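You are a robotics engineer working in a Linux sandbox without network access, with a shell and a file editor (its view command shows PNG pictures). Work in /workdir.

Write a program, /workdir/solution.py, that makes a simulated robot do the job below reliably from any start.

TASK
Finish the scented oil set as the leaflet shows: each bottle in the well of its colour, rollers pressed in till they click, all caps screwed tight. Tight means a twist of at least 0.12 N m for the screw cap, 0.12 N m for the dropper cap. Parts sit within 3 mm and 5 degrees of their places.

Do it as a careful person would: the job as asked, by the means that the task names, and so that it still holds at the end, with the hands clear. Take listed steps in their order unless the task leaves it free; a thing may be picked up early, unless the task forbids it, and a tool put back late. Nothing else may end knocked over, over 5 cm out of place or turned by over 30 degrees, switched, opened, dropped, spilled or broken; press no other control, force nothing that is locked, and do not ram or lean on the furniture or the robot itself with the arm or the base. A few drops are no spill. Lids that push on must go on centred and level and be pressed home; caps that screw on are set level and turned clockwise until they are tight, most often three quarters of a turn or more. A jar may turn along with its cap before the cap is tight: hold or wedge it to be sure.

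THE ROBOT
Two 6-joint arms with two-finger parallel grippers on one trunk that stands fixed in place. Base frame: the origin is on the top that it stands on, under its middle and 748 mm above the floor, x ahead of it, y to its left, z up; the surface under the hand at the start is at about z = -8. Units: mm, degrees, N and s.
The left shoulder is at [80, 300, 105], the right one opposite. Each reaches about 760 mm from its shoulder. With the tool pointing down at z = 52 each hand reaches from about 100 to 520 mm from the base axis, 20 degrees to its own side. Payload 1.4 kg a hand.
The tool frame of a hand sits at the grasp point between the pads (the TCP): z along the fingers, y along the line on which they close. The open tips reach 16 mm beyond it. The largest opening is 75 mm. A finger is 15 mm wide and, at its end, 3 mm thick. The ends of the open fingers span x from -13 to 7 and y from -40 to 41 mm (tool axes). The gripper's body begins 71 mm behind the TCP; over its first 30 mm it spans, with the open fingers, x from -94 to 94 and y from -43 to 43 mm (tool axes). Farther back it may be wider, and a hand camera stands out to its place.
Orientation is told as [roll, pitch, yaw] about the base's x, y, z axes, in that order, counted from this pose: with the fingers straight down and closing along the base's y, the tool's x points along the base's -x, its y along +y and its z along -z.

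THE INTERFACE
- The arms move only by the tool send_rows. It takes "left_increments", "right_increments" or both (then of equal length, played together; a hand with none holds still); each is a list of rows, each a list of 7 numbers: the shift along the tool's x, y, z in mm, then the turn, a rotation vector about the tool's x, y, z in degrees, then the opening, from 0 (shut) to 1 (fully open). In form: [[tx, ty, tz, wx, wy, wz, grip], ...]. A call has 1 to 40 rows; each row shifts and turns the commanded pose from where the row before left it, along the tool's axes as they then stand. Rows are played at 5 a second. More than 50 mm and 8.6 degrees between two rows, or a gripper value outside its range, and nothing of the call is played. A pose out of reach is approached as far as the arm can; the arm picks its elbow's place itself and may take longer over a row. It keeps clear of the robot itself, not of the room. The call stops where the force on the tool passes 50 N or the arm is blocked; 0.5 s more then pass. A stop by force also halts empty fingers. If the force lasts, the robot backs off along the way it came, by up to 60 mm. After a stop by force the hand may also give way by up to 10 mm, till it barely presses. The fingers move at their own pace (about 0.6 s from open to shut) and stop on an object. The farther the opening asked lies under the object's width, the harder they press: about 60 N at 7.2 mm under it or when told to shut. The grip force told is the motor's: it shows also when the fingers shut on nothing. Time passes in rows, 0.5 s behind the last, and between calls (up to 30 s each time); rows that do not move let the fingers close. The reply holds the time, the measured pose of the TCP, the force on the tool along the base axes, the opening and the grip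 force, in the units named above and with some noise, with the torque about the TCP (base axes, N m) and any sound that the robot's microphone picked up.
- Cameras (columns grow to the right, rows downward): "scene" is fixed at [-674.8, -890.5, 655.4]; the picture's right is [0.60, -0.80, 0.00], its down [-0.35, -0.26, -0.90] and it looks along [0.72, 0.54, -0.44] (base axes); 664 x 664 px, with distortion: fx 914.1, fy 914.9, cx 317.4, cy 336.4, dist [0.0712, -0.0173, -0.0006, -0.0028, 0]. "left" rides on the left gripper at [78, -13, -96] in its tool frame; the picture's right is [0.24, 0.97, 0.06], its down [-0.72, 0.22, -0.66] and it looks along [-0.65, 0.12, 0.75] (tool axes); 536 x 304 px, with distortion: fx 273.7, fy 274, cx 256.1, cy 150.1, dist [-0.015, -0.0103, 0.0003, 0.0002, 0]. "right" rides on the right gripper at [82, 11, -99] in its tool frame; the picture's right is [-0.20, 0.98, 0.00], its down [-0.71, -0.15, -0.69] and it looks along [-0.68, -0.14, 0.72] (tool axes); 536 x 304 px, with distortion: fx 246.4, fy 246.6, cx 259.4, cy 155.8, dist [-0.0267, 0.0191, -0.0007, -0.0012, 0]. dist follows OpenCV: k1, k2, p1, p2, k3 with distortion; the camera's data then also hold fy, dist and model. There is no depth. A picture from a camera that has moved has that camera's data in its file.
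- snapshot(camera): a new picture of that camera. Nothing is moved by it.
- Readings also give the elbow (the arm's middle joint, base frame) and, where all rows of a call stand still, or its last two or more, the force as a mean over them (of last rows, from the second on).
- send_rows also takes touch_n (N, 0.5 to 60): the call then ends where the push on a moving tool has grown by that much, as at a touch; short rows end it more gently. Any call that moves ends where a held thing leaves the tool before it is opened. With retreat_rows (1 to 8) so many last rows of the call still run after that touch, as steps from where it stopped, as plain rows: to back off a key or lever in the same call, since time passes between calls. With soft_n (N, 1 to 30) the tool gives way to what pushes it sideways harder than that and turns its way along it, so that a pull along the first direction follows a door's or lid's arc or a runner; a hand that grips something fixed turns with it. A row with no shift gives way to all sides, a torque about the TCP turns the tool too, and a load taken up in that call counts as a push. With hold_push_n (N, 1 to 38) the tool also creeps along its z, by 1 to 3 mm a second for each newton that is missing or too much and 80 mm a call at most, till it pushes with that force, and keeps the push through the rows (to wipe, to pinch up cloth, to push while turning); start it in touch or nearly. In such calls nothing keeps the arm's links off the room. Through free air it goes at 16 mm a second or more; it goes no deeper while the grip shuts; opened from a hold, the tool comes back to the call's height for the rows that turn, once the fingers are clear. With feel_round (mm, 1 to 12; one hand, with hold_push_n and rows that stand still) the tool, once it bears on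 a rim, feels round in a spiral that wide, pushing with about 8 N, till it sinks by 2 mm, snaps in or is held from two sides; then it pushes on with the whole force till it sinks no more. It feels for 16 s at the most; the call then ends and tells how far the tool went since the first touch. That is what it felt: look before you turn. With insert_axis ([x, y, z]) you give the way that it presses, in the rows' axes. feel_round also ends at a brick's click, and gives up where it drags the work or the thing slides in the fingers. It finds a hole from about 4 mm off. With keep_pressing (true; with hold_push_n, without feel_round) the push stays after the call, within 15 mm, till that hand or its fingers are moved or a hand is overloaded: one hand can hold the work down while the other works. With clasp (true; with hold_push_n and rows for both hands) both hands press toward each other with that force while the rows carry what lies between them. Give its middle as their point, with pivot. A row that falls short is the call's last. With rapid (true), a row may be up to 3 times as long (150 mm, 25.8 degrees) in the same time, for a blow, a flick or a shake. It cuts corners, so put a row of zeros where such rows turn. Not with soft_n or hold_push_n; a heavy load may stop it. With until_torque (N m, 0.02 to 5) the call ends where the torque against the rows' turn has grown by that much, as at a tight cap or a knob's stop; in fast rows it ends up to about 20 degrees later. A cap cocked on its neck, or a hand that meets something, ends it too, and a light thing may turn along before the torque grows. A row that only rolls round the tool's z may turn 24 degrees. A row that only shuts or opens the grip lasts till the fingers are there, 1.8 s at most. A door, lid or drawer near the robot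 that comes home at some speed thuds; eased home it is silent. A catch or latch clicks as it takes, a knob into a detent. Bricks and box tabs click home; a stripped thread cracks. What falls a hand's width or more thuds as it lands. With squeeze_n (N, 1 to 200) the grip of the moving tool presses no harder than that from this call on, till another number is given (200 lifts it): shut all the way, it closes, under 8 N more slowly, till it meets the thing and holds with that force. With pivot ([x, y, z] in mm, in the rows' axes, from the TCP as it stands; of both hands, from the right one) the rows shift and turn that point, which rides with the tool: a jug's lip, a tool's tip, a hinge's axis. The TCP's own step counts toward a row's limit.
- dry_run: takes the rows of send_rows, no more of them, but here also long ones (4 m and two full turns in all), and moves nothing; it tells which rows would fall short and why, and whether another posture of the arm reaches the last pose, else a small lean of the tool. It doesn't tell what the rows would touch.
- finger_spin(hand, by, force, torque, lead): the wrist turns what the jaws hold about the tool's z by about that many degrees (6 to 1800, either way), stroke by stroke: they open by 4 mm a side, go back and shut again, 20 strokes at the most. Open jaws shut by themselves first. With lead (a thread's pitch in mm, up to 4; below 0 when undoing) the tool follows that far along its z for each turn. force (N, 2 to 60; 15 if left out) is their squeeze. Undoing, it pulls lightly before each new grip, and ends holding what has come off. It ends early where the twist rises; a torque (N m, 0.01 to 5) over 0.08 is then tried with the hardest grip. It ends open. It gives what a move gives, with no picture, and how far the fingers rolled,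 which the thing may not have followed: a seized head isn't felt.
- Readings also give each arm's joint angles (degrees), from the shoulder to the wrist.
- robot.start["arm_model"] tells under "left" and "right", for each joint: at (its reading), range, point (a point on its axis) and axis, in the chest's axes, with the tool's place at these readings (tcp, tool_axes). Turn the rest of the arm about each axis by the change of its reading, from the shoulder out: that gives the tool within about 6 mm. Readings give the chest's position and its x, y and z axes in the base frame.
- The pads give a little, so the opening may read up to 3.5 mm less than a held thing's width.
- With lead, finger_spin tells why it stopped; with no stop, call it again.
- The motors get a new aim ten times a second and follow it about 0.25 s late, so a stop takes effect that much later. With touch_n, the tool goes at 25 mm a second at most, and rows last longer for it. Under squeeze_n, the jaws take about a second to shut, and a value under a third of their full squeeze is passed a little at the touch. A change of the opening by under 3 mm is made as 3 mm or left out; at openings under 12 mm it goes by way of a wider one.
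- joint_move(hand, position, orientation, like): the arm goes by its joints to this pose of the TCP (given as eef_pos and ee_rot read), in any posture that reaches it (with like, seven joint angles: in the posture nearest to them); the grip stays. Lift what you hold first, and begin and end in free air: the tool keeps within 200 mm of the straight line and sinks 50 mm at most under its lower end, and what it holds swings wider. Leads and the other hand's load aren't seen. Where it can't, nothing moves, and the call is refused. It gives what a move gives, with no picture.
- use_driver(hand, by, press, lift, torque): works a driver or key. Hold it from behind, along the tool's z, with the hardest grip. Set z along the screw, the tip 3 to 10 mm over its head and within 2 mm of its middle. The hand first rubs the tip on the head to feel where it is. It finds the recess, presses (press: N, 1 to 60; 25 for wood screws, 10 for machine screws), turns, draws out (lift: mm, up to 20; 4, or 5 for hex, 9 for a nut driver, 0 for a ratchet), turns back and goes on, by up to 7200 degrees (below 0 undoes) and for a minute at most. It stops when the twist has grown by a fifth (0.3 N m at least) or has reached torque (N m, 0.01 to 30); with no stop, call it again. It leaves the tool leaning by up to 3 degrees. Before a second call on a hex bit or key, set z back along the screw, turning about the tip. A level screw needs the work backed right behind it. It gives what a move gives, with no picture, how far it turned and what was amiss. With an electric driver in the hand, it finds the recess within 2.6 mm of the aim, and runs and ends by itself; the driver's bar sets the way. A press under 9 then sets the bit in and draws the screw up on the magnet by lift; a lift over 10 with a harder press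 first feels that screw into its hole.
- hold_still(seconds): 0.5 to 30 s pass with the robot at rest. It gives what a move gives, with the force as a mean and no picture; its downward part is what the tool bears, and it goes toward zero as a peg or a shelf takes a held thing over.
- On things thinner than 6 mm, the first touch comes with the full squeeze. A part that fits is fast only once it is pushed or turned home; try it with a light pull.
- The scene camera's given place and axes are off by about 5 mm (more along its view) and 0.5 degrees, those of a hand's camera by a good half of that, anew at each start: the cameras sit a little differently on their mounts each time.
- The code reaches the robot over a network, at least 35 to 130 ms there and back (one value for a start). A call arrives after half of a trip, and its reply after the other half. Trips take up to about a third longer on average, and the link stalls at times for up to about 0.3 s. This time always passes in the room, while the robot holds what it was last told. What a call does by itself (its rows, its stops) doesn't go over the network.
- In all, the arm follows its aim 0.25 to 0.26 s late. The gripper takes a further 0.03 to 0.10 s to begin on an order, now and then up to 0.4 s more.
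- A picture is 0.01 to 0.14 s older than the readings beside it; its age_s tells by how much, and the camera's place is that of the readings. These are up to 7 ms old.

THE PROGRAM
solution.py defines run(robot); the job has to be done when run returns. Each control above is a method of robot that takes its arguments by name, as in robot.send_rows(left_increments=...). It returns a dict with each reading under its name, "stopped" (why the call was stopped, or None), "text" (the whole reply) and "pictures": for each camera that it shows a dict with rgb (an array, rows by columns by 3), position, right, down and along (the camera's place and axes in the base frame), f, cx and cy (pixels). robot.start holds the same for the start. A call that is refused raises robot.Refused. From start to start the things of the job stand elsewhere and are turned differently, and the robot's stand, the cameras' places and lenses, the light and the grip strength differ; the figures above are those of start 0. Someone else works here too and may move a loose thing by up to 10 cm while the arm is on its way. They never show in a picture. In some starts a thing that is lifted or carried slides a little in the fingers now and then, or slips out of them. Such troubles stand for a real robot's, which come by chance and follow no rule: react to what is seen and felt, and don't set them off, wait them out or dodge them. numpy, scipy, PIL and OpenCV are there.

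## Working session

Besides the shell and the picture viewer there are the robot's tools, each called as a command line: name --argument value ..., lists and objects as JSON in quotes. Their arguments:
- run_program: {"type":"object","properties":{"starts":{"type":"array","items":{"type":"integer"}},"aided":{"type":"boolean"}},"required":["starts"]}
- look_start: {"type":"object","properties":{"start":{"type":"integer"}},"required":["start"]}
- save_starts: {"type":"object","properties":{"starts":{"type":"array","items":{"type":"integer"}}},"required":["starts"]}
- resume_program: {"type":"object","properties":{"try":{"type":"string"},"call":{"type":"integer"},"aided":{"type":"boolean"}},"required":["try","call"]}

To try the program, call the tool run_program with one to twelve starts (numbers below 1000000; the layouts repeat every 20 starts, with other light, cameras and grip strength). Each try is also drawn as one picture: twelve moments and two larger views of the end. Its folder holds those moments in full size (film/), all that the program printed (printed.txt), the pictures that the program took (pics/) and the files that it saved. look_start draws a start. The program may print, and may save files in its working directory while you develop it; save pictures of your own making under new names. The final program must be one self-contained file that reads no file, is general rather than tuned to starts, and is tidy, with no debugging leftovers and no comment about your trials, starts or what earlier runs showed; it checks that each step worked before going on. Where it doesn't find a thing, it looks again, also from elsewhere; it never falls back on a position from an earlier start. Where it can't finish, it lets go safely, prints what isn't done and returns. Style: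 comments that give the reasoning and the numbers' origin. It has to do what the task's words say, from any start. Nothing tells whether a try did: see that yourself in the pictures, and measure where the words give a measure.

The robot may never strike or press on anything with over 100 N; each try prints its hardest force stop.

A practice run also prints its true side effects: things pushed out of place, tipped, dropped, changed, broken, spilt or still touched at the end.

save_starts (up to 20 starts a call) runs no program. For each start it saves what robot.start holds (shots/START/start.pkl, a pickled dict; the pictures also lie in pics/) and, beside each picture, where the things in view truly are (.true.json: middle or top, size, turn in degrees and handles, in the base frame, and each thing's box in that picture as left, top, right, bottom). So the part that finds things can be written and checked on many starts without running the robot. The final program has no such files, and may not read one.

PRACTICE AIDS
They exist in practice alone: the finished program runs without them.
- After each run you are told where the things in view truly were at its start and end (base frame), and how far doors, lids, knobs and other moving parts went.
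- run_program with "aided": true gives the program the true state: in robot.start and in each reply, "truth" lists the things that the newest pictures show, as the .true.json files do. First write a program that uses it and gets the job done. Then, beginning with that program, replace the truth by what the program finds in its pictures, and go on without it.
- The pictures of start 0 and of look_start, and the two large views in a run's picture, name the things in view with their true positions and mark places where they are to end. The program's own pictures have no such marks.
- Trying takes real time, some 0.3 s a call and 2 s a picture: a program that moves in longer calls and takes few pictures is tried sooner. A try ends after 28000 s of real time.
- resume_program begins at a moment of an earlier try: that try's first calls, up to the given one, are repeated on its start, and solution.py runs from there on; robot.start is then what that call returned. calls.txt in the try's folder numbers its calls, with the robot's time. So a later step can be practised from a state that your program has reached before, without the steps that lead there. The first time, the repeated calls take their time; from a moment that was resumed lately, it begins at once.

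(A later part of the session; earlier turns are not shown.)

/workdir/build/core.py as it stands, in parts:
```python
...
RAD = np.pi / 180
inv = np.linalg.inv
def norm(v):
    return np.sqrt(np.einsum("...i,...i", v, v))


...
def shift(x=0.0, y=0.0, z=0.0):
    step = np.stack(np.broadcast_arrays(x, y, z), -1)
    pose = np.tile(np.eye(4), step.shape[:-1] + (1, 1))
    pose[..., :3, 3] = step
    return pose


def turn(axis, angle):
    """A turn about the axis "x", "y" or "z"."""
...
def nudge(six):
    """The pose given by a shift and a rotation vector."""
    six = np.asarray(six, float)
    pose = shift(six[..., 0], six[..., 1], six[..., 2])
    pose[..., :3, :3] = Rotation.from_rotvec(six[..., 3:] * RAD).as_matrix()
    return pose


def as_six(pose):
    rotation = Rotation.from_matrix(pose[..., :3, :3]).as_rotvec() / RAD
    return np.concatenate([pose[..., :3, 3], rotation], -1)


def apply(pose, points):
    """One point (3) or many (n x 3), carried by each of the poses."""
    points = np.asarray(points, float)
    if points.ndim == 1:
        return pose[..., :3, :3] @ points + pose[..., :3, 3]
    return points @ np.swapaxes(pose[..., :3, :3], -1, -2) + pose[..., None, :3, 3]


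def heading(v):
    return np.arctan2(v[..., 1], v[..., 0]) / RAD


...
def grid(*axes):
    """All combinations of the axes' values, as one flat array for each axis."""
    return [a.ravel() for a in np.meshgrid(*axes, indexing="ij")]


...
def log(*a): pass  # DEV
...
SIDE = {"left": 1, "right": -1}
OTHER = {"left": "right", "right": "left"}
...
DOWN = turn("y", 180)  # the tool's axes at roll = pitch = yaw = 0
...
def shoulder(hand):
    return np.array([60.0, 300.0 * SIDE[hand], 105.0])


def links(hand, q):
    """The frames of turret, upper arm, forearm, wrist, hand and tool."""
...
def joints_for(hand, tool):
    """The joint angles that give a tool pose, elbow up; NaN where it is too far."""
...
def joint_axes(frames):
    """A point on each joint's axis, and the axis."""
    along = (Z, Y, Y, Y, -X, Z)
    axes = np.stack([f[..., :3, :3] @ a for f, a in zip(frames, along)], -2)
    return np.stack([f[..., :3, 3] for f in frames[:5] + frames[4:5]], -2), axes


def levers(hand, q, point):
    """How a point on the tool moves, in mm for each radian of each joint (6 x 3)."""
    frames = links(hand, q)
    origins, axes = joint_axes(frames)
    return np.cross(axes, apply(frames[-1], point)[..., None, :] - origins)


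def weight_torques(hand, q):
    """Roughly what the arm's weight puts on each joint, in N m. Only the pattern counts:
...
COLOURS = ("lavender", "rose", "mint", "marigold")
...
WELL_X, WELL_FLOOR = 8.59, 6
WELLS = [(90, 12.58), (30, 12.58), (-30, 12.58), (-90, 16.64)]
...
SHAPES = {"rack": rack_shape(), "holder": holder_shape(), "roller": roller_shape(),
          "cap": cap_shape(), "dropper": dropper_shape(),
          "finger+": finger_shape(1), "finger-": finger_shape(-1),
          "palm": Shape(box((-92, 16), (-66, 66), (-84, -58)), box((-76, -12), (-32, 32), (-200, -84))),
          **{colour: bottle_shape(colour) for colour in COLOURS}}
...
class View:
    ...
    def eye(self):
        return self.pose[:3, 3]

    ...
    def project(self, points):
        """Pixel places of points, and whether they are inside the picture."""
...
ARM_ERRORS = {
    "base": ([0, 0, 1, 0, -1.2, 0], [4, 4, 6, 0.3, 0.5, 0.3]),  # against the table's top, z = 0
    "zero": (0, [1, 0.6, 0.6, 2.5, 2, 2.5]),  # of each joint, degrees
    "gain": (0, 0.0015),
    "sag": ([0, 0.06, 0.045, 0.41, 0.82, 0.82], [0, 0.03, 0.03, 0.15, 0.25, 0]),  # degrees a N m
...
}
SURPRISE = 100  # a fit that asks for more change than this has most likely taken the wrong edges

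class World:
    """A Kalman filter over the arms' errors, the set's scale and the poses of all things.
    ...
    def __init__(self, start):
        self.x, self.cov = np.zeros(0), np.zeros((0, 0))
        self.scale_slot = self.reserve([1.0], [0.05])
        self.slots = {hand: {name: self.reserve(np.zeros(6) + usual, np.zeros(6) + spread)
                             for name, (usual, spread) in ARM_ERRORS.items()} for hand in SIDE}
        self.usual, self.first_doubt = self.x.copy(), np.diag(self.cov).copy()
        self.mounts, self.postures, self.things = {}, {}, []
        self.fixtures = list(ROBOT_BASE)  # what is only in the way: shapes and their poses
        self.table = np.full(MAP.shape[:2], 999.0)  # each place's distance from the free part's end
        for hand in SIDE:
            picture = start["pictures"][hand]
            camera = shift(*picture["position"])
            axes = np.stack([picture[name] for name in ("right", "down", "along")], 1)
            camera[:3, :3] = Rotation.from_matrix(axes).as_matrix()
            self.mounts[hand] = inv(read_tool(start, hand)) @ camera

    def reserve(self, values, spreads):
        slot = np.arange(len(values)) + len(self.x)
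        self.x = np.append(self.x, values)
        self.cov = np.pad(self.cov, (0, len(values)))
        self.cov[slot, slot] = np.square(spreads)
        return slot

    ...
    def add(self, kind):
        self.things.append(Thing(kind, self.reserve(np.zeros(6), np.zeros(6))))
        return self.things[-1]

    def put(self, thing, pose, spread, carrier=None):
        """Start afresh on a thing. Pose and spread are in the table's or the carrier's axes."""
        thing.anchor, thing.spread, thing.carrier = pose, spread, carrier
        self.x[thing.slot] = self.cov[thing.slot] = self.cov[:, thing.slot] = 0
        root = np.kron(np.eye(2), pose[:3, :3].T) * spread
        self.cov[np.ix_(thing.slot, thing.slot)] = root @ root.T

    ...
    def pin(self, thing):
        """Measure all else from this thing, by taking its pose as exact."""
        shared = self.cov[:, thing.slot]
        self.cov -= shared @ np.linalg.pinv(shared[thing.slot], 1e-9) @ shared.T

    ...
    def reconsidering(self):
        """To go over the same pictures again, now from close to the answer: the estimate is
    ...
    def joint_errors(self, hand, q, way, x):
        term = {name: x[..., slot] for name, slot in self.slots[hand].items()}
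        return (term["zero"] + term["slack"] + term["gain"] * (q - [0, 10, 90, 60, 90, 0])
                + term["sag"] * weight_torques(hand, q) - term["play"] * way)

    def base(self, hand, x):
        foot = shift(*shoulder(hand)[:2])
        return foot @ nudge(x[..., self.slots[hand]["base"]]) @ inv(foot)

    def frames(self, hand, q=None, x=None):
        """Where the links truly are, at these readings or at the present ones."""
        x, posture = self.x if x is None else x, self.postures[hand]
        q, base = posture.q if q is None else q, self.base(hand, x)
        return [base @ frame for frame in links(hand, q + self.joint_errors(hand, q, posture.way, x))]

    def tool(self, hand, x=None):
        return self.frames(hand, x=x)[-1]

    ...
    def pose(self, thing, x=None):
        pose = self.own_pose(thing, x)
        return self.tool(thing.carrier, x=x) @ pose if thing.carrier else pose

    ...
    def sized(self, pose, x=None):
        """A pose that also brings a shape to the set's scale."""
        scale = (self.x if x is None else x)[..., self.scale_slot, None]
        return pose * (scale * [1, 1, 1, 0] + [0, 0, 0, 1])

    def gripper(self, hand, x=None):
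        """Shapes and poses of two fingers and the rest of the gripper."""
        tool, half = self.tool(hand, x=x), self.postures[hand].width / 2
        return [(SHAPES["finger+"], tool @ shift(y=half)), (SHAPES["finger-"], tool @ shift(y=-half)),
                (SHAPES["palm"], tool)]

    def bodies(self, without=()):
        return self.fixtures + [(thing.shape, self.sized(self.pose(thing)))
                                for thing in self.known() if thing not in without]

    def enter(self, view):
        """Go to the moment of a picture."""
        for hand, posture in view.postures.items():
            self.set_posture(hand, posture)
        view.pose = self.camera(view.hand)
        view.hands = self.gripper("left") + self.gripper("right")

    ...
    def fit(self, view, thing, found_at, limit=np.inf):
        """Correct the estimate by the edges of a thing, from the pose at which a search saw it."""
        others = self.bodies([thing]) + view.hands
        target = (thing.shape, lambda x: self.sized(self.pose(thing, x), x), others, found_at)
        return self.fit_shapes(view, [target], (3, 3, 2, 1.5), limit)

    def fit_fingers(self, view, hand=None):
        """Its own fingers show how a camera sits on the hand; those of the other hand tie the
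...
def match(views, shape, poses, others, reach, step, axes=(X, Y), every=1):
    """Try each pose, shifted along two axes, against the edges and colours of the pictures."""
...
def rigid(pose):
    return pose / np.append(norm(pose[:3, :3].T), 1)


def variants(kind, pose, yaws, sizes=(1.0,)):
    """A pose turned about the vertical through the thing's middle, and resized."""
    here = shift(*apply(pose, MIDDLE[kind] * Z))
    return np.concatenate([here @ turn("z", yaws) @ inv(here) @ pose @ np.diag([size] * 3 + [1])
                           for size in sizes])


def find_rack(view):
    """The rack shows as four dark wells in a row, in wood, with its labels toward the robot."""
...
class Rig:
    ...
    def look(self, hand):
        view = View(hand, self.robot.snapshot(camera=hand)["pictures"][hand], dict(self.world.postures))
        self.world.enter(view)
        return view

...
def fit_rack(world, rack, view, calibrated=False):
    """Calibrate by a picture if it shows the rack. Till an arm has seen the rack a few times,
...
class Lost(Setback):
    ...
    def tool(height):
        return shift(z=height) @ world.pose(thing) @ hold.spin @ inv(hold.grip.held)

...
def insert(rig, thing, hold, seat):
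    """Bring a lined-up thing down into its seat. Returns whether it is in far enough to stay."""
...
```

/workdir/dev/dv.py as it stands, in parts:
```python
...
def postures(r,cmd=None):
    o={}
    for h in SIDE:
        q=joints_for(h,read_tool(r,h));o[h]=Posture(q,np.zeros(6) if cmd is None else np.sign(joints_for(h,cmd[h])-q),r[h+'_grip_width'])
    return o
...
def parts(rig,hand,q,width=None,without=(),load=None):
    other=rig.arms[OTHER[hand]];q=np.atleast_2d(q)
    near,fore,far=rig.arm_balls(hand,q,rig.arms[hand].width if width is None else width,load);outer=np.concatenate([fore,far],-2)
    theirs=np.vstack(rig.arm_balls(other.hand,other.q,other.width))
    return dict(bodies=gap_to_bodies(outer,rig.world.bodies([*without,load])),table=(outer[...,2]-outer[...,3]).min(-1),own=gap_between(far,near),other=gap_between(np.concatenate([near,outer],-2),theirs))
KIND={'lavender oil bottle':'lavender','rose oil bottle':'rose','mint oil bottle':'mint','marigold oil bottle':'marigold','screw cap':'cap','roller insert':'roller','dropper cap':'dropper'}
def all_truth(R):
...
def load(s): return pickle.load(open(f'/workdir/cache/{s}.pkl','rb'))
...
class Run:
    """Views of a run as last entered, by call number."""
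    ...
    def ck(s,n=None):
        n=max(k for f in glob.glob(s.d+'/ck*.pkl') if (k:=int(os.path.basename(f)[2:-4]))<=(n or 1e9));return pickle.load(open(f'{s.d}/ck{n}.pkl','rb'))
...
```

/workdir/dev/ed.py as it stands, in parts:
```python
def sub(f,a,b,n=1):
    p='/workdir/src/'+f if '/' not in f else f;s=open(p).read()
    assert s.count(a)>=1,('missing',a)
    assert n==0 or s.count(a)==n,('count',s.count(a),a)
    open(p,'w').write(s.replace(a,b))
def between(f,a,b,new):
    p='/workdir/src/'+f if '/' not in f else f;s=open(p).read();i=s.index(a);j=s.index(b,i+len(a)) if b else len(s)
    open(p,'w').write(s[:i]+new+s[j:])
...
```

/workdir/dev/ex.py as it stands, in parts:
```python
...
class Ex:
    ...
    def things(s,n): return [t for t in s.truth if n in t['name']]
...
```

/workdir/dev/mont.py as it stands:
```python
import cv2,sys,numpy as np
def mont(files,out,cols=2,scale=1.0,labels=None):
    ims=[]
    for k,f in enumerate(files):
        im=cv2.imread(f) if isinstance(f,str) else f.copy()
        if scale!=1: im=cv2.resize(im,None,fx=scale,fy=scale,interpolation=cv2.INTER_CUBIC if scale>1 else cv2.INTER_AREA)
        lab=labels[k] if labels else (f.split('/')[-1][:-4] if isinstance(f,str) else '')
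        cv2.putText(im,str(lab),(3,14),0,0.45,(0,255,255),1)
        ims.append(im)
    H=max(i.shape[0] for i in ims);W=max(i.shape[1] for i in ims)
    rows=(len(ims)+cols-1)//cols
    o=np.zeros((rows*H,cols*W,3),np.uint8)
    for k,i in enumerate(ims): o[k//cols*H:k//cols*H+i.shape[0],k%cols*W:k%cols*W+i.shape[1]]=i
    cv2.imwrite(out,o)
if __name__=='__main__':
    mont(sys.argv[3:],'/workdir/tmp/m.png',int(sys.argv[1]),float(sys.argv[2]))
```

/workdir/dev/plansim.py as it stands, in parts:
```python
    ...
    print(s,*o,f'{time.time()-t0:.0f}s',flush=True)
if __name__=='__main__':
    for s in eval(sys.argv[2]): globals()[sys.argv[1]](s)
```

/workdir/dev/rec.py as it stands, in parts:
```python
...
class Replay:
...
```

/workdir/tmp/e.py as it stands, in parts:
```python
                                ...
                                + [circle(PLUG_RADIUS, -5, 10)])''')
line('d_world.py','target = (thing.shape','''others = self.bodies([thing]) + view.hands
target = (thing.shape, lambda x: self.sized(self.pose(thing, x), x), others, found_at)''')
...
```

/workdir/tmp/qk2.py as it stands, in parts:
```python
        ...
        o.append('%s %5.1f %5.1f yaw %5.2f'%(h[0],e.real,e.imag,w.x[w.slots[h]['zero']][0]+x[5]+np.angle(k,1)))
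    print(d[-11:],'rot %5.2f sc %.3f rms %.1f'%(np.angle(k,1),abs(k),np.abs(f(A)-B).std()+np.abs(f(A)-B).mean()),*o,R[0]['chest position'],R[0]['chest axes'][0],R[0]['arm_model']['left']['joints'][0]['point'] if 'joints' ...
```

```bash
cd /workdir && cat > tmp/qk4.py <<'E'
import sys;sys.path[:0]=['/workdir/build','/workdir/dev']
from dv import *
rows=pickle.load(open('tmp/arms.pkl','rb'))
for name in('own','nominal'):
  for sag in (0,1):
    E=[]
    for s,h,x,dz,q in rows:
        if name=='nominal': q=rows[0][4]
        e=x[6:12]+x[12:18]*(q-[0,10,90,60,90,0])+sag*x[18:24]*weight_torques(h,q)
        foot=shift(*shoulder(h)[:2]);E.append((foot@nudge(x[:6])@inv(foot)@links(h,q+e)[-1]-links(h,q)[-1])[:3,3])
    E=np.array(E);print(name,sag,E.mean(0),E.std(0),'left-right',(E[::2]-E[1::2]).mean(0),(E[::2]-E[1::2]).std(0))
X_=np.array([r[2] for r in rows]);print('tilt l-r',(X_[::2]-X_[1::2])[:,3:5].std(0),X_[::2,3:5].mean(0),X_[1::2,3:5].mean(0))
print(np.corrcoef(X_[:,[3,4,6,7,8,9,10,13,14,19,20,21,22]].T))
print([ (r[0],r[4].round().tolist()) for r in rows[::8]])
E
python3 tmp/qk4.py
```

```text
own 0 [-0.27  1.11  1.86] [2.37 4.41 1.17] left-right [-1.37  1.44  0.69] [2.84 6.74 1.41]
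own 1 [-0.94  1.07 -0.13] [2.2  4.26 0.72] left-right [-1.43  1.4   0.46] [2.85 6.52 0.89]
nominal 0 [0.35 0.01 1.85] [0.98 0.97 1.12] left-right [-0.33 -0.85  0.51] [1.38 1.05 1.24]
nominal 1 [-0.41  0.04 -0.25] [0.69 0.97 0.54] left-right [-0.36 -0.84  0.07] [1.07 1.06 0.77]
tilt l-r [0.19 0.58] [ 0.13 -0.74] [ 0.04 -0.77]
[[ 1.    0.05  0.69 -0.13  0.05 -0.11  0.54  0.16 -0.12  0.11 -0.25 -0.16 -0.25]
 [ 0.05  1.    0.15 -0.85 -0.16 -0.42  0.1   0.17 -0.18  0.05  0.16  0.02  0.18]
 [ 0.69  0.15  1.   -0.17 -0.01 -0.1   0.9   0.1  -0.16  0.05 -0.09 -0.19 -0.23]
 [-0.13 -0.85 -0.17  1.   -0.15  0.64 -0.1  -0.15  0.22 -0.29 -0.18 -0.02 -0.36]
 [ 0.05 -0.16 -0.01 -0.15  1.   -0.32 -0.   -0.12 -0.27 -0.08 -0.42  0.25  0.06]
 [-0.11 -0.42 -0.1   0.64 -0.32  1.   -0.07 -0.1   0.22 -0.26 -0.06 -0.01 -0.29]
 [ 0.54  0.1   0.9  -0.1  -0.   -0.07  1.    0.07 -0.16  0.05 -0.07 -0.23 -0.17]
 [ 0.16  0.17  0.1  -0.15 -0.12 -0.1   0.07  1.    0.16  0.   -0.08 -0.13  0.15]
 [-0.12 -0.18 -0.16  0.22 -0.27  0.22 -0.16  0.16  1.    0.42  0.28 -0.01  0.02]
 [ 0.11  0.05  0.05 -0.29 -0.08 -0.26  0.05  0.    0.42  1.    0.38 -0.01  0.19]
 [-0.25  0.16 -0.09 -0.18 -0.42 -0.06 -0.07 -0.08  0.28  0.38  1.   -0.17  0.41]
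 [-0.16  0.02 -0.19 -0.02  0.25 -0.01 -0.23 -0.13 -0.01 -0.01 -0.17  1.    0.11]
 [-0.25  0.18 -0.23 -0.36  0.06 -0.29 -0.17  0.15  0.02  0.19  0.41  0.11  1.  ]]
[(40, [-1.0, 25.0, 77.0, 79.0, 91.0, -1.0]), (22, [-1.0, 25.0, 78.0, 77.0, 90.0, -1.0]), (25, [-1.0, 25.0, 76.0, 80.0, 90.0, -1.0]), (27, [-1.0, 25.0, 73.0, 83.0, 90.0, 0.0]), (29, [-0.0, 25.0, 75.0, 80.0, 90.0, -1.0]), (52, [59.0, 2.0, 104.0, 75.0, 90.0, 58.0]), (33, [-1.0, 4.0, 101.0, 75.0, 90.0, -1.0]), (37, [-1.0, 25.0, 76.0, 80.0, 90.0, -1.0])]
```

```bash
cd /workdir && cat > tmp/qk5.py <<'E'
import sys;sys.path[:0]=['/workdir/build','/workdir/dev']
from dv import *
rows=pickle.load(open('tmp/arms.pkl','rb'))
Xs=np.array([r[2] for r in rows]);sd=np.array([SIDE[r[1]] for r in rows])[:,None]
mir=np.where(np.array([0,1,0,1,0,1,1,0,0,0,1,1]),sd,1)
for m in (1,mir):
  Y_=Xs[:,:12]*m;M=np.c_[np.ones(len(Xs)),Y_[:,7:12]]
  for j in (0,1,2,3,4,6):
    c=np.linalg.lstsq(M,Y_[:,j],rcond=None)[0];print(j,c,Y_[:,j].std().round(2),(Y_[:,j]-M@c).std().round(2))
  print()
G=collections.defaultdict(list)
for r in rows: G[r[0]%20,r[1]].append(r[2])
D=np.vstack([(np.array(v)-np.mean(v,0))*np.sqrt(len(v)/(len(v)-1)) for v in G.values() if len(v)>1])
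print('repeatability');print((D.std(0)*np.repeat([1,1,100,1,1,1],6)).reshape(6,6))
E
python3 tmp/qk5.py
```

```text
0 [ 1.68  1.54  4.2   4.12 -0.14 -0.05] 12.29 0.95
1 [-0.    0.77 -0.04 -0.11  1.08 -0.85] 3.01 1.28
2 [-1.69  0.29  1.25 -0.69 -0.11 -0.04] 2.38 0.99
3 [ 0.05 -0.04  0.02  0.    0.07  0.01] 0.18 0.15
4 [-0.59 -0.84 -0.27  0.01  0.   -0.01] 0.42 0.18
6 [ 0.04 -0.11 -0.01  0.01  0.29  0.02] 0.45 0.19

0 [ 1.65  1.5   4.31  4.1  -0.22 -0.02] 12.29 0.92
1 [-0.18  0.24 -1.05  0.14  1.32 -0.77] 3.08 1.07
2 [-1.75  0.21  1.42 -0.68 -0.14  0.03] 2.38 0.97
3 [ 0.05 -0.07 -0.01 -0.03  0.06 -0.  ] 0.2 0.12
4 [-0.6  -0.87 -0.24  0.02 -0.    0.02] 0.42 0.18
6 [-0.01 -0.07  0.05 -0.03  0.27  0.01] 0.48 0.16

repeatability
[[1.06 0.62 0.69 0.08 0.15 0.  ]
 [0.06 0.14 0.27 0.13 0.05 0.12]
 [0.1  0.08 0.15 0.11 0.1  0.06]
 [0.   0.01 0.03 0.08 0.15 0.  ]
 [0.02 0.02 0.02 0.02 0.02 0.02]
 [1.11 0.95 2.38 0.13 0.14 0.13]]
```

```bash
cd /workdir && cat > tmp/qk6.py <<'E'
import sys;sys.path[:0]=['/workdir/build','/workdir/dev']
from dv import *
rows=pickle.load(open('tmp/arms.pkl','rb'))
def reg(h,p,radial):
    cx,cy,cz,ax,ay,az=p;c=np.array([cx,cy*SIDE[h],cz])
    o=np.stack(grid([-ax,ax],[-ay,ay],[-az,az]),1);P=c+o
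    q=joints_for(h,shift(*P.T)@turn('z',radial*heading(P-shoulder(h)))@DOWN)
    mv=levers(h,q,0*Z)*RAD
    rg=np.concatenate([np.eye(3)+0*o[:,None],np.cross(np.eye(3),o[:,None])*RAD],1)
    return c,q,mv,np.linalg.pinv(np.hstack(rg))
def resid(p,radial,full):
    G={h:reg(h,p,radial) for h in SIDE};E=[]
    for s,h,x,dz,_ in rows:
        c,q,mv,pi=G[h];e=x[6:12]+0*q+full*(x[12:18]*(q-[0,10,90,60,90,0])+x[18:24]*weight_torques(h,q))
        foot=shift(*shoulder(h)[:2]);b=as_six(shift(*-c)@foot@nudge(x[:6])@inv(foot)@shift(*c))
        E.append(b+np.einsum('nj,njk->nk',e,mv).ravel()@pi)
    return np.array(E)
from scipy.optimize import minimize
for radial in (0,1):
  for full in (0,1):
    f=lambda p:np.nan_to_num(np.log(resid(p,radial,full).std(0)).sum(),nan=99)
    r=minimize(f,[380,280,100,80,100,50],method='Nelder-Mead',options=dict(maxfev=300))
    E=resid(r.x,radial,full);print(radial,full,r.x.round(),round(r.fun,2),E.mean(0),E.std(0),np.abs(E-E.mean(0)).max(0))
E
python3 tmp/qk6.py
```

```text
0 0 [380. 280. 100.  80. 100.  50.] 99.0 [nan nan nan nan nan nan] [nan nan nan nan nan nan] [nan nan nan nan nan nan]
0 1 [380. 280. 100.  80. 100.  50.] 99.0 [nan nan nan nan nan nan] [nan nan nan nan nan nan] [nan nan nan nan nan nan]
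1 0 [380. 280. 100.  80. 100.  50.] 99.0 [nan nan nan nan nan nan] [nan nan nan nan nan nan] [nan nan nan nan nan nan]
1 1 [380. 280. 100.  80. 100.  50.] 99.0 [nan nan nan nan nan nan] [nan nan nan nan nan nan] [nan nan nan nan nan nan]
```

```bash
cd /workdir && sed -i 's/\[380,280,100,80,100,50\]/[340,280,80,60,80,40]/;s/maxfev=300/maxfev=400/' tmp/qk6.py && python3 tmp/qk6.py
```

```text
0 0 [429. 286.  48.  60.  89.  42.] -5.22 [ 0.99  0.2   1.84  0.03 -0.55  0.03] [0.97 0.89 1.16 0.15 0.2  0.19] [2.66 2.36 3.54 0.41 0.51 0.63]
0 1 [393. 293.  13.  43.  56.  38.] -6.54 [-0.26  0.13 -0.52  0.04  0.02  0.03] [0.61 0.86 0.58 0.16 0.16 0.19] [2.15 2.43 1.64 0.42 0.46 0.65]
1 0 [422. 297.  78.  57.  55.  45.] -4.65 [ 0.73  0.14  1.79  0.08 -0.54  0.06] [0.94 0.89 1.14 0.18 0.21 0.27] [2.32 2.15 3.5  0.53 0.53 0.93]
1 1 [386. 299.  19.  54.  45.  46.] -6.03 [-0.24  0.11 -0.5   0.08  0.02  0.06] [0.6  0.88 0.59 0.18 0.16 0.26] [2.11 2.17 1.7  0.54 0.47 0.88]
```

```bash
cd /workdir && cat > tmp/qcal.py <<'E'
"""Offline: calibrate from a run's survey pictures; then test on the watch pictures without further learning."""
import sys;sys.path[:0]=[sys.argv[1],'/workdir/dev']
import core
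from dv import *
def one(d):
    R=Run(d);rp=Replay(R.d)
    ns=sorted(R.V);first=min(int(l.split()[0]) for l in R.log if ' holder ' in l)
    V=[R.view(n) for n in ns if n<=first];fingers,sw,circ=V[:8],V[8:-16],V[-16:]
    w=World(R.R[0])
    for v in fingers: w.fit_fingers(v)
    for v in sw: w.enter(v)
    old=R.V[ns[-1]][1][0][1]
    near=sorted(sw,key=lambda v:norm(v.project(old[:3,3])[0]-v.centre))[:5]
    found,view=max([(f,v) for v in near if (f:=find_rack(v))],key=lambda s:s[0].score)
    rack,vague=w.add('rack'),[30,30,0,0,0,5];w.put(rack,rigid(found.pose),vague);w.enter(view);w.fit(view,rack,found.pose)
    for v in sorted(sw,key=lambda v:norm(v.eye-found.pose[:3,3]))+circ: fit_rack(w,rack,v)
    with w.reconsidering():
        w.put(rack,w.pose(rack),vague)
        for v in fingers: w.fit_fingers(v)
        for v in circ+sw: fit_rack(w,rack,v)
    w.pin(rack);E=[];last=-9
    for n in ns:
        held=[t for t in R.V[n][1] if t[2] and t[2]!=R.V[n][0]['hand'] and t[1][2,2]>.85 and t[0] not in COLOURS]
        if not held or n<last+20: continue
        last=n;v=R.view(n);h=held[0][2];x,c=w.x.copy(),w.cov.copy();fit_rack(w,rack,v,True);w.enter(v);parts=w.gripper(h);v.hands=w.gripper(OTHER[h])
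        fs=[(match([v],parts[k][0],parts[k][1][None],[parts[1-k],parts[2]],11,.5,v.pose[:3,:2].T),k) for k in(0,1)]
        f,k=max(fs,key=lambda f:f[0].score*f[0].count);E.append(norm((f.pose-parts[k][1])[:3,3]));w.x,w.cov=x,c
    T=[t['centre'] for r in R.R[-200:] if r[0]=='snapshot' for t in r[2].get('truth') or [] if t['name']=='marigold oil bottle']
    pickle.dump(w,open(f'tmp/cal_{os.path.basename(sys.argv[1])}_{d}.pkl','wb'))
    print(d[-2:],np.round(E,1),'rms %.1f'%np.sqrt(np.mean(np.square(E))),(apply(w.sized(w.pose(rack)),[WELL_X,WELLS[3][0],0])-T[-1])[:2].round(1),flush=True)
for d in sys.argv[2:]: one(d)
E
mkdir -p tmp/old && cp build/core.py tmp/old/core.py && python3 - <<'E'
import sys;sys.path.insert(0,'dev')
from ed import *
sub('d_world.py','''    "base": ([0, 0, 1, 0, -1.2, 0], [4, 4, 6, 0.3, 0.5, 0.3]),  # against the table's top, z = 0
    "zero": (0, [1, 0.6, 0.6, 2.5, 2, 2.5]),  # of each joint, degrees
''','''    "base": (0, [1, 1, 1, 0.2, 0.2, 0.2]),  # what the registration leaves over
    "zero": (0, [0.5, 0.6, 0.6, 3, 2, 2.5]),  # of each joint, degrees
''')
sub('d_world.py','''SURPRISE = 100''','''WORK_AREA = {hand: shift(395, 295 * side, 15) for hand, side in SIDE.items()}  # its middle
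SURPRISE = 100''')
sub('d_world.py','''        self.scale_slot = self.reserve([1.0], [0.05])
''','''        self.scale_slot = self.reserve([1.0], [0.05])
        self.stand_slot = self.reserve([5.0], [6.0])  # the robot's height over the table's top, z = 0
''')
sub('d_world.py','''        self.mounts, self.postures, self.things = {}, {}, []
''','''        self.registrations = {hand: self.registration(hand) for hand in SIDE}
        self.mounts, self.postures, self.things = {}, {}, []
''')
between('d_world.py','    def base(self, hand, x):','    def frames(','''    def registration(self, hand):
        """The readings are registered to the table: whatever the joints' errors, the TCP is right
        on average over the work area. Returns how each term of the estimate nudges the base for that."""
        offsets = np.stack(grid([-45, 45], [-55, 55], [-35, 35]), 1)
        q = joints_for(hand, WORK_AREA[hand] @ shift(*offsets.T) @ DOWN)
        errors = self.joint_errors(hand, q, 0, np.eye(len(self.x))[:, None])
        errors[self.slots[hand]["slack"]] = 0
        by_joints = np.einsum("tpj,pjk->tpk", errors, levers(hand, q, 0 * Z) * RAD)
        by_base = apply(nudge(np.eye(6)), offsets) - offsets
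        return -by_joints.reshape(len(self.x), -1) @ np.linalg.pinv(by_base.reshape(6, -1))

    def base(self, hand, x):
        change = (x[..., self.slots[hand]["base"]] + x[..., :len(self.usual)] @ self.registrations[hand]
                  + x[..., self.stand_slot] * np.eye(6)[2])
        return WORK_AREA[hand] @ nudge(change) @ inv(WORK_AREA[hand])

''')
E
./build.sh; RS="037_start52 036_start32 037_start47 037_start46 036_start22 037_start58 037_start40"; time (python3 tmp/qcal.py /workdir/tmp/old $RS > tmp/o1.txt 2>&1 & python3 tmp/qcal.py /workdir/build $RS > tmp/o2.txt 2>&1; wait); tail -8 tmp/o1.txt; echo; tail -8 tmp/o2.txt
```

```text
52 [5.7 9.6 9.2 4.  1. ] rms 6.7 [  7.9 -11.8]
32 [ 8.9  9.3  6.8  3.2  3.6  3.   2.8  9.6  1.5 11.1] rms 6.9 [11.  -9.5]
47 [15.6 15.6 15.6] rms 15.6 [-122.9   64.1]
46 [1.  4.3 1.8 1.1 1.1 1.6 1.1] rms 2.0 [ 5.2 -8.6]
22 [1.5 1.1 0.7 1.8 1.5 4.6] rms 2.3 [-10.6   7.3]
58 [6.2 1.4 3.  0.5 1.1 1.6] rms 3.0 [1.3 0.1]
40 [4.3 1.6 2.  1.8 2.7 2.5] rms 2.6 [-9.2  1.2]

52 [6.1 9.6 8.8 1.1 4. ] rms 6.7 [-0.3 -0.5]
32 [ 9.1  9.6  7.1  3.9  4.   3.4  2.8  9.2  2.  10.6] rms 6.9 [-0.7  1.3]
47 [ 8.5  6.7 10. ] rms 8.5 [-131.5  171.4]
46 [3.  2.7 1.8 1.1 1.1 1.8 1.1] rms 2.0 [-0.3 -0.5]
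22 [1.1 1.1 0.7 2.2 1.5 5.1] rms 2.5 [1.2 0.5]
58 [6.2 0.7 3.  0.5 1.1 1.6] rms 2.9 [ 0.1 -0.2]
40 [4.3 1.6 2.  1.8 2.9 2.5] rms 2.7 [ 0.  -0.2]
real	1m25.601s
user	2m45.013s
sys	0m2.414s
```

```bash
cd /workdir && cat > tmp/qp.py <<'E'
import sys;sys.path[:0]=['/workdir/build','/workdir/dev']
from dv import *
for d in sys.argv[1:]:
    R=Run(d);w=pickle.load(open(f'tmp/cal_build_{d}.pkl','rb'));rack=w.things[0];last=-9
    for h in SIDE: print(h[0],*[k+str(w.x[w.slots[h][k]]*(100 if k=='gain' else 1)) for k in('base','zero','gain','sag')])
    for n in sorted(R.V):
        held=[t for t in R.V[n][1] if t[2] and t[2]!=R.V[n][0]['hand'] and t[1][2,2]>.85 and t[0] not in COLOURS]
        if not held or n<last+20: continue
        last=n;v=R.view(n);k,P,h=held[0];own=inv(v.hands[2 if h=='left' else 5][1])@P;w.enter(v)
        p=apply(w.tool(h)@own,{'roller':2.4,'cap':15,'dropper':0}[k]*Z);T=[t['centre'] for t in R.R[n][2].get('truth') or [] if KIND.get(t['name'])==k]
        print(n,h[0],v.postures[h].q.round().astype(int),v.postures[v.hand].q.round().astype(int),k,(min(T,key=lambda c:norm(c-p))-p).round(),np.round(R.R[n-1][2].get(h+'_joint angles',0)))
E
python3 tmp/qp.py 037_start52 036_start32 037_start58| sed 's/  */ /g;s/\b0\././g;s/\[ /[/g'
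```

```text
l base[.48 .12 -1.2 .29 .1 .07] zero[.03 -.69 .15 -5.29 1.64 2.11] gain[-.02 .04 -.23 -.02 -.12 -.01] sag[. .06 .04 .42 1.01 .82]
r base[-.48 -.12 1.2 .2 . .11] zero[.03 .19 -.62 5.65 1.06 .45] gain[-.06 .06 -.06 .09 .1 .11] sag[. .07 .01 .42 .56 .82]
595 l [64 16 134 69 157 -58] [62 48 60 3 57 41] roller [3. 2. -6.] [-64. 16. . 134. 68. 23. 59.]
675 l [46 -25 148 40 161 64] [57 37 79 -3 53 39] roller [10. 3. -6.] [-46. -24. . 148. 40. 19. -65.]
751 l [45 -27 148 41 158 63] [57 36 81 -4 53 39] roller [9. 3. -6.] [-45. -26. . 148. 41. 22. -63.]
822 l [29 -16 140 55 160 80] [70 23 129 -56 102 87] roller [4. -. -4.] [-29. -16. . 140. 55. 20. -80.]
924 l [30 -16 141 55 160 82] [71 23 128 -55 102 88] roller [5. 1. -4.] [-30. -16. . 141. 54. 20. -81.]
l base[-.29 1.46 -.74 .36 .19 -.19] zero[.02 -.92 -.18 -5.06 1.61 1.99] gain[-.08 .06 -.2 .06 -.07 .02] sag[. .05 .02 .36 1.01 .82]
r base[.29 -1.46 .73 .21 -.03 .09] zero[.06 1.34 -2.09 6.27 .91 .7 ] gain[-.28 .01 -.1 .06 .18 .16] sag[. .06 -.01 .38 .28 .82]
657 l [64 -4 148 45 154 -90] [60 53 50 16 54 40] roller [7. -. -6.] [-64. -4. . 148. 45. 26. 90.]
720 l [66 -4 147 47 154 -87] [61 52 51 16 54 41] roller [7. 1. -6.] [-66. -4. . 147. 47. 26. 87.]
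815 l [44 -26 148 38 159 61] [64 26 95 -9 74 54] roller [11. . -6.] [-44. -26. . 148. 38. 21. -61.]
971 l [40 -26 143 45 149 61] [64 26 96 -9 74 54] roller [4. -1. -5.] [-40. -26. . 143. 45. 31. -61.]
1022 l [39 -27 142 46 147 61] [64 26 95 -8 74 54] roller [4. -2. -6.] [-39. -27. . 142. 46. 33. -61.]
1147 l [-51 -7 142 56 33 81] [41 40 48 66 41 -112] roller [3. 1. -4.] [51. -7. . 142. 56. 147. -81.]
1180 l [-50 -8 141 57 35 81] [42 48 56 50 23 26] roller [-. -1. -4.] [50. -8. . 142. 57. 145. -81.]
1472 l [61 -11 140 57 142 -93] [66 43 49 35 70 14] cap [2. -2. -6.] [-61. -11. . 140. 57. 38. 94.]
1732 l [38 -25 137 53 146 61] [72 21 84 19 89 31] cap [1. -2. -6.] [-38. -25. . 137. 53. 34. -61.]
1945 l [-52 -25 133 47 28 -57] [37 36 70 56 28 -13] dropper [7. 1. -8.] [52. -25. . 133. 47. 152. 57.]
l base[.2 .42 .33 -.08 .03 .08] zero[. .08 -.43 1.16 1.12 1.51] gain[-.07 .05 -.01 .05 -.02 .07] sag[. .07 .03 .35 .89 .82]
r base[-.2 -.42 -.34 -.12 .02 -. ] zero[.01 -.12 -.29 -2.37 1.87 -4.26] gain[.12 -.02 -.04 -.03 -.04 .01] sag[. .05 .04 .43 .93 .82]
458 l [-58 -30 145 18 50 -33] [35 31 86 42 31 -2] roller [1. . -7.] [58. -30. . 145. 18. 130. 33.]
575 r [42 60 51 68 23 99] [-41 -55 148 34 67 -49] roller [-2. 1. -5.] [42. 60. . 51. 68. 23. 99.]
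720 l [24 -20 140 45 157 74] [70 23 89 23 111 49] roller [1. -3. -6.] [-24. -20. . 140. 45. 23. -74.]
794 r [66 17 113 -19 102 10] [34 -20 153 32 160 -47] cap [. . -5.] [66. 17. . 113. -19. 102. 10.]
989 l [27 -18 139 54 136 -96] [73 18 91 26 113 51] cap [-. -2. -6.] [-27. -18. . 139. 54. 44. 96.]
1421 l [-80 6 117 59 31 85] [25 24 93 58 28 -20] dropper [1. 1. -8.] [80. 6. . 117. 59. 149. -85.]
```

```bash
cd /workdir && cat > tmp/qp2.py <<'E'
import sys;sys.path[:0]=['/workdir/build','/workdir/dev']
from dv import *
for d in sys.argv[1:]:
    R=Run(d);w=pickle.load(open(f'tmp/cal_build_{d}.pkl','rb'));rack=w.things[0];last=-9;st=w.x[w.stand_slot][0]
    for n in sorted(R.V):
        held=[t for t in R.V[n][1] if t[2] and t[2]!=R.V[n][0]['hand'] and t[1][2,2]>.85 and t[0] not in COLOURS]
        if not held or n<last+20: continue
        last=n;v=R.view(n);k,P,h=held[0];own=inv(v.hands[2 if h=='left' else 5][1])@P;w.enter(v);c=apply(own,{'roller':2.4,'cap':15,'dropper':0}[k]*Z)
        p=apply(w.tool(h),c);T=[t['centre'] for t in R.R[n][2].get('truth') or [] if KIND.get(t['name'])==k]
        q=v.postures[h].q;e=w.joint_errors(h,q,0,w.x);B=shift(z=-st)@w.base(h,w.x);F=links(h,q)
        qa=joints_for(h,B@F[-1]);J=np.hstack([levers(h,q,0*Z)/1000,joint_axes(F)[1]]).T
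        tw=np.append((B@F[-1]-F[-1])[:3,3]/1000,as_six(B)[3:]*RAD);o=[]
        for lam in(1e-4,.05): o.append(apply(links(h,q+e+J.T@np.linalg.solve(J@J.T+lam**2*np.eye(6),tw)/RAD)[-1],c)+st*Z-p)
        print(n,(min(T,key=lambda c:norm(c-p))-p+st*Z).round(),'exact',(apply(links(h,qa+e)[-1],c)+st*Z-p).round(),'lin',*np.round(o),'dq',(qa-q).round(1),R.R[n-1][2].get(h+'_force'))
E
python3 tmp/qp2.py 037_start52 036_start32 | sed 's/  */ /g;s/\b0\././g;s/\[ /[/g'
```

```text
595 [3. 2. -1.] exact [-1. 1. -3.] lin [-. -1. -1.] [4. -2. -2.] dq [5.3 .3 .5 6.5 -3.2 8.7] [-.6, -.3, .5]
675 [10. 3. -1.] exact [-. 1. -3.] lin [1. -1. 1.] [7. -5. -2.] dq [5.6 .6 -1.7 15.4 .8 15.6] [.2, -.4, .2]
751 [9. 3. -1.] exact [-. 2. -3.] lin [1. . .] [7. -4. -2.] dq [5.7 -.1 -1.5 14.2 1. 14.1] [.3, -.3, .7]
822 [4. -. 1.] exact [. 2. -2.] lin [. . -1.] [4. -3. -2.] dq [3.6 -2.2 .9 9.2 -.4 8.9] [.6, -.7, 1.0]
924 [5. 1. 1.] exact [. 2. -2.] lin [. . -1.] [4. -3. -2.] dq [3.8 -1.9 .8 9.7 -.5 9.6] [.4, 3.1, .5]
657 [7. -. -2.] exact [-1. 1. -4.] lin [-. -1. -.] [8. -4. -3.] dq [6.8 2.1 -1.8 11.5 -2. 13.7] [.6, .7, 1.5]
720 [7. 1. -2.] exact [-1. 1. -4.] lin [-. -1. .] [8. -4. -3.] dq [6.9 2.3 -1.8 11.5 -2.3 13.8] [-1.1, -.1, 1.6]
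815 [11. . -1.] exact [-. 3. -3.] lin [1. -. 1.] [8. -5. -2.] dq [6.2 1.4 -2.3 16.8 .6 17.1] [-.4, -.9, 1.0]
971 [4. -1. -.] exact [-. 3. -2.] lin [. . -1.] [5. -3. -2.] dq [5.7 -1.2 -.6 10.7 .7 10.6] [-.5, .3, 1.4]
1022 [4. -2. -1.] exact [-. 3. -2.] lin [. . -1.] [5. -3. -2.] dq [5.5 -1.5 -.4 10.1 .8 9.8] [.4, .0, .7]
1147 [3. 1. 1.] exact [-2. 1. -2.] lin [-1. 2. -1.] [4. 4. -2.] dq [-4.8 -.7 1.2 7.4 1.2 -8.8] [-.7, .1, 2.3]
1180 [-. -1. 1.] exact [-2. 1. -2.] lin [-1. 2. -1.] [3. 4. -2.] dq [-4.7 -.9 1.4 7. 1.2 -8.4] [-.9, .0, .6]
1472 [2. -2. -2.] exact [-1. 2. -3.] lin [-1. -. -1.] [4. -2. -2.] dq [6.3 .1 -.5 7.3 -1.5 9.4] [1.2, -.2, .8]
1732 [1. -2. -2.] exact [-. 2. -2.] lin [. . -1.] [4. -2. -2.] dq [5.2 -1.6 -.1 9.1 .4 9. ] [.7, .3, 1.2]
1945 [7. 1. -3.] exact [-1. . -3.] lin [. 2. -1.] [5. 4. -2.] dq [-4.8 -.3 -.9 11.2 -1.9 -10.5] [-.7, -.2, .8]
```

```bash
cd /workdir && cat > tmp/qx.py <<'E'
import sys;sys.path[:0]=['/workdir/tmp/old','/workdir/dev']
import core
from dv import *
for d in sys.argv[1:]:
    R=Run(d);w=R.ck().world;rack=w.things[0];fix=list(w.fixtures);w.things=[rack];out=[];x0=w.x.copy();cam=World.camera;seen=[]
    for n in sorted(R.V)[8:]:
        v=R.view(n);h=v.hand;q=v.postures[h].q
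        if any(hh==h and np.abs(q-qq).max()<4 for hh,qq in seen): continue
        w.x=x0.copy();w.cov[:]=0;w.__dict__.pop('camera',0);w.enter(v);C=v.pose.copy();s=w.slots[h]['mount'];m0=x0[s]
        w.camera=lambda hand,x=None:C@nudge((w.x if x is None else x)[...,s]-m0)
        w.cov[:]=0;w.cov[s,s]=np.square([15,15,15,3,3,3]);w.fixtures=fix+[(SHAPES[k],p) for k,p,c in v.things if k!='rack']
        pose=w.sized(w.pose(rack));f=match([v],rack.shape,variants('rack',pose,[-1.5,0,1.5]),w.bodies([rack]),13,1.3,every=3)
        if f.score<.36 or f.count<70: continue
        w.fit(v,rack,f.pose);g=match([v],rack.shape,pose[None],w.bodies([rack]),0,1,every=3)
        if g.score>.55: out.append((n,h,q,v.postures[h].way,v.pose.copy(),w.cov[np.ix_(s,s)].copy()));seen.append((h,q))
    pickle.dump((out,w.mounts,{h:x0[w.slots[h]['mount']] for h in SIDE}),open(f'tmp/cams_{d}.pkl','wb'));print(d,len(out),flush=True)
E
time (python3 tmp/qx.py 037_start52 037_start46 036_start22 037_start47 > tmp/o1.txt 2>&1 & python3 tmp/qx.py 036_start32 037_start40 036_start37 > tmp/o2.txt 2>&1; wait); tail -n 5 tmp/o1.txt tmp/o2.txt
cat > tmp/qy.py <<'E'
import sys;sys.path[:0]=['/workdir/build','/workdir/dev']
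from dv import *
from scipy.optimize import least_squares
MU=np.r_[np.zeros(24),[0,.06,.045,.41,.82,.82],[.14,.03,.02,.03,.03,.05],np.zeros(6),0]
SD=np.r_[[30,30,30,.2,.2,5],[20,10,10,1,1,1],[.5,.6,.6,3,2,2.5],[.0015]*6,[1e-4,.03,.03,.15,.25,1e-4],[.025]*6,[1,1,2,.2,.2,.2],.003]
def model(h,q,way,x,kind,lim=8,lam=0,order=np.inf):
    g,b,z,gain,sag,play,m=(x[...,None,6*k:6*k+6] for k in range(7))
    B=WORK_AREA[h]@nudge(b)@inv(WORK_AREA[h]);F=links(h,q);G=WORK_AREA[h]@nudge(g)@inv(WORK_AREA[h])
    if kind=='rigid': dq=0*q;G=G@B
    elif kind=='exact': dq=np.nan_to_num(joints_for(h,B@F[-1])-q)
    else:
        J=np.swapaxes(np.concatenate([levers(h,q,0*Z)/1000,joint_axes(F)[1]],-1),-1,-2);Jt=np.swapaxes(J,-1,-2)
        dp=(B@F[-1]-F[-1])[...,:3,3]/1000;tw=np.concatenate([dp,0*dp+b[...,3:]*RAD*(kind!='shift')],-1)
        if kind=='shift': tw[...,:3]=b[...,:3]/1000
        dq=((Jt@inv(J@Jt+lam**2*np.eye(6)))@tw[...,None])[...,0]/RAD
    size=np.linalg.norm(dq,order,-1,keepdims=True);dq=dq*np.minimum(1,lim/(size+1e-9))
    T=G@links(h,q+dq+z+gain*(q-[0,10,90,60,90,0])+sag*weight_torques(h,q)-play*way)[-1]
    return T,m,size
def fit(d,h,**kw):
    out,mounts,m0=pickle.load(open(f'tmp/cams_{d}.pkl','rb'));o=[r for r in out if r[1]==h]
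    q,way,C,cov=(np.array([r[k] for r in o]) for k in(2,3,4,5));M=mounts[h]@nudge(m0[h])
    A=np.stack([as_six(inv(links(h,q)[-1]@M)@links(h,q+e)[-1]@M) for e in np.diag([.06,.05,.05,.06,.06,.08])],-1)
    Wt=inv(np.linalg.cholesky(cov+A@np.swapaxes(A,1,2)))
    def res(u):
        x=MU+SD*u;T,m,size=model(h,q,way,x,**kw);T=T@M@nudge(m);T[...,:3,3]*=1+x[...,-1,None,None]
        r=(Wt@as_six(inv(C)@T)[...,None])[...,0];c=(r**2).sum(-1,keepdims=True);res.c=c[...,0];res.size=size
        return np.concatenate([(r*np.sqrt(30*np.log1p(c/30)/c)).reshape(*u.shape[:-1],-1),u],-1)
    def jac(u): r=res(u+np.vstack([0*u,1e-5*np.eye(len(u))]));return (r[1:]-r[0]).T/1e-5
    u=np.zeros(len(MU));keep=Wt.copy();Wt*=.03;u=least_squares(res,u,jac,max_nfev=12).x;Wt[:]=keep
    r=least_squares(res,u,jac,max_nfev=30);res(r.x);return 2*r.cost,len(o),MU+SD*r.x,res.c,res.size,o
ARMS=[('037_start52','left'),('036_start32','left'),('037_start52','right'),('036_start32','right'),('037_start46','left'),('036_start22','left'),('037_start47','left'),('037_start40','left'),('036_start37','right')]
if __name__=='__main__':
    for kw in eval(sys.argv[1]):
        r=[fit(*a,**kw) for a in ARMS];print(*['%4d'%x[0] for x in r],'=',int(sum(x[0] for x in r)),kw,flush=True)
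    print([6*x[1] for x in r])
E
time (python3 tmp/qy.py "[dict(kind='rigid'),dict(kind='lin',lim=99),dict(kind='lin'),dict(kind='lin',lim=11.5,order=2)]" > tmp/o1.txt 2>&1 & python3 tmp/qy.py "[dict(kind='exact',lim=99),dict(kind='exact'),dict(kind='shift'),dict(kind='lin',lim=99,lam=.03)]" > tmp/o2.txt 2>&1; wait); tail -n 6 tmp/o1.txt tmp/o2.txt
```

```text
==> tmp/o1.txt <==
037_start52 26
037_start46 46
036_start22 36
037_start47 49

==> tmp/o2.txt <==
036_start32 35
037_start40 33
036_start37 42
==> tmp/o1.txt <==
                   ~~~~~^^^
  File "/workdir/build/core.py", line 72, in nudge
    pose[..., :3, :3] = Rotation.from_rotvec(six[..., 3:] * RAD).as_matrix()
                        ~~~~~~~~~~~~~~~~~~~~^^^^^^^^^^^^^^^^^^^^
  File "scipy/spatial/transform/_rotation.pyx", line 1280, in scipy.spatial.transform._rotation.Rotation.from_rotvec
ValueError: Expected `rot_vec` to have shape (3,) or (N, 3), got (44, 1, 3)

==> tmp/o2.txt <==
                   ~~~~~^^^
  File "/workdir/build/core.py", line 72, in nudge
    pose[..., :3, :3] = Rotation.from_rotvec(six[..., 3:] * RAD).as_matrix()
                        ~~~~~~~~~~~~~~~~~~~~^^^^^^^^^^^^^^^^^^^^
  File "scipy/spatial/transform/_rotation.pyx", line 1280, in scipy.spatial.transform._rotation.Rotation.from_rotvec
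ValueError: Expected `rot_vec` to have shape (3,) or (N, 3), got (44, 1, 3)
real	0m59.895s
user	1m40.093s
sys	0m14.995s

real	0m0.543s
user	0m0.900s
sys	0m0.107s
```

```bash
cd /workdir && sed -i 's/f.count<70/f.count<40/;s/g.score>.55/g.score>.42/' tmp/qx.py && sed -i 's/^from scipy.optimize import least_squares/&\nnudge=lambda s:core.nudge(np.reshape(s,(-1,6))).reshape(*np.shape(s)[:-1],4,4)\nas_six=lambda p:core.as_six(p.reshape(-1,4,4)).reshape(*p.shape[:-2],6)/' tmp/qy.py
(python3 tmp/qx.py 037_start52 037_start46 036_start22 037_start47 > tmp/o1.txt 2>&1 & python3 tmp/qx.py 036_start32 037_start40 036_start37 > tmp/o2.txt 2>&1; wait); cat tmp/o1.txt tmp/o2.txt | tr '\n' ' '
time (python3 tmp/qy.py "[dict(kind='rigid'),dict(kind='lin',lim=99),dict(kind='lin'),dict(kind='lin',lim=11.5,order=2)]" > tmp/o1.txt 2>&1 & python3 tmp/qy.py "[dict(kind='exact',lim=99),dict(kind='exact'),dict(kind='shift'),dict(kind='lin',lim=99,lam=.03)]" > tmp/o2.txt 2>&1; wait); tail -n 6 tmp/o1.txt tmp/o2.txt
```

```text
037_start52 51 037_start46 110 036_start22 93 037_start47 101 036_start32 92 037_start40 82 036_start37 101 ==> tmp/o1.txt <==
 371  706  104  250  139  317  503   55  188 = 2637 {'kind': 'rigid'}
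 340  583   78  179  100  258  327   43  176 = 2090 {'kind': 'lin', 'lim': 99}
 159  271   88   59  100  211  261   43  176 = 1373 {'kind': 'lin'}
 171  289   88   62   99  212  263   43  176 = 1407 {'kind': 'lin', 'lim': 11.5, 'order': 2}
[216, 426, 90, 126, 210, 438, 462, 150, 288]

==> tmp/o2.txt <==
 367  677  101  243  112  266  370   47  182 = 2370 {'kind': 'exact', 'lim': 99}
 367  677  101  128  112  231  309   45  182 = 2155 {'kind': 'exact'}
 175  331   80  134  114  275  282   57  184 = 1636 {'kind': 'shift'}
 280  548   68  124  111  227  314   51  182 = 1908 {'kind': 'lin', 'lim': 99, 'lam': 0.03}
[216, 426, 90, 126, 210, 438, 462, 150, 288]
real	0m5.476s
user	0m9.825s
sys	0m0.818s
```

```bash
cd /workdir && python3 - <<'E'
p='tmp/qy.py';s=open(p).read()
s=s.replace("order=np.inf):","order=np.inf,at=0,wr=1,clip=0,nogain=0,slack=1):")
s=s.replace("F=links(h,q);G=","gain=gain*(1-nogain);F=links(h,q+(at>0)*z+(at>1)*sag*weight_torques(h,q));G=")
s=s.replace("lam**2*np.eye(6)","lam**2*np.diag([1,1,1,wr,wr,wr])")
s=s.replace("dq=dq*np.minimum(1,lim/(size+1e-9))","dq=np.clip(dq,-lim,lim) if clip else dq*np.minimum(1,lim/(size+1e-9))")
s=s.replace("cov+A@","cov+kw.get('slack',1)**2*A@")
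s=s.replace("way,x,kind,","way,x,kind='lin',")
open(p,'w').write(s)
E
(python3 tmp/qy.py "[dict(lim=l) for l in (7,7.5,8.6,9.2)]+[dict(lam=l) for l in (.003,.01,.02)]" > tmp/o1.txt 2>&1 & python3 tmp/qy.py "[dict(clip=1),dict(at=1),dict(at=2),dict(at=1,lim=8.6),dict(nogain=1),dict(nogain=1,at=1)]" > tmp/o2.txt 2>&1; wait); cat tmp/o1.txt tmp/o2.txt | grep =
```

```text
    r=[fit(*a,**kw) for a in ARMS];print(*['%4d'%x[0] for x in r],'=',int(sum(x[0] for x in r)),kw,flush=True)
    u=np.zeros(len(MU));keep=Wt.copy();Wt*=.03;u=least_squares(res,u,jac,max_nfev=12).x;Wt[:]=keep
    vector_fun = VectorFunction(
        workers=workers
    self.J = jac(xp_copy(self.x))
    def jac(u): r=res(u+np.vstack([0*u,1e-5*np.eye(len(u))]));return (r[1:]-r[0]).T/1e-5
    x=MU+SD*u;T,m,size=model(h,q,way,x,**kw);T=T@M@nudge(m);T[...,:3,3]*=1+x[...,-1,None,None]
    J=np.swapaxes(np.concatenate([levers(h,q,0*Z)/1000,joint_axes(F)[1]],-1),-1,-2);Jt=np.swapaxes(J,-1,-2)
    r=[fit(*a,**kw) for a in ARMS];print(*['%4d'%x[0] for x in r],'=',int(sum(x[0] for x in r)),kw,flush=True)
    u=np.zeros(len(MU));keep=Wt.copy();Wt*=.03;u=least_squares(res,u,jac,max_nfev=12).x;Wt[:]=keep
    vector_fun = VectorFunction(
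        workers=workers
    self.J = jac(xp_copy(self.x))
    def jac(u): r=res(u+np.vstack([0*u,1e-5*np.eye(len(u))]));return (r[1:]-r[0]).T/1e-5
    x=MU+SD*u;T,m,size=model(h,q,way,x,**kw);T=T@M@nudge(m);T[...,:3,3]*=1+x[...,-1,None,None]
    J=np.swapaxes(np.concatenate([levers(h,q,0*Z)/1000,joint_axes(F)[1]],-1),-1,-2);Jt=np.swapaxes(J,-1,-2)
```

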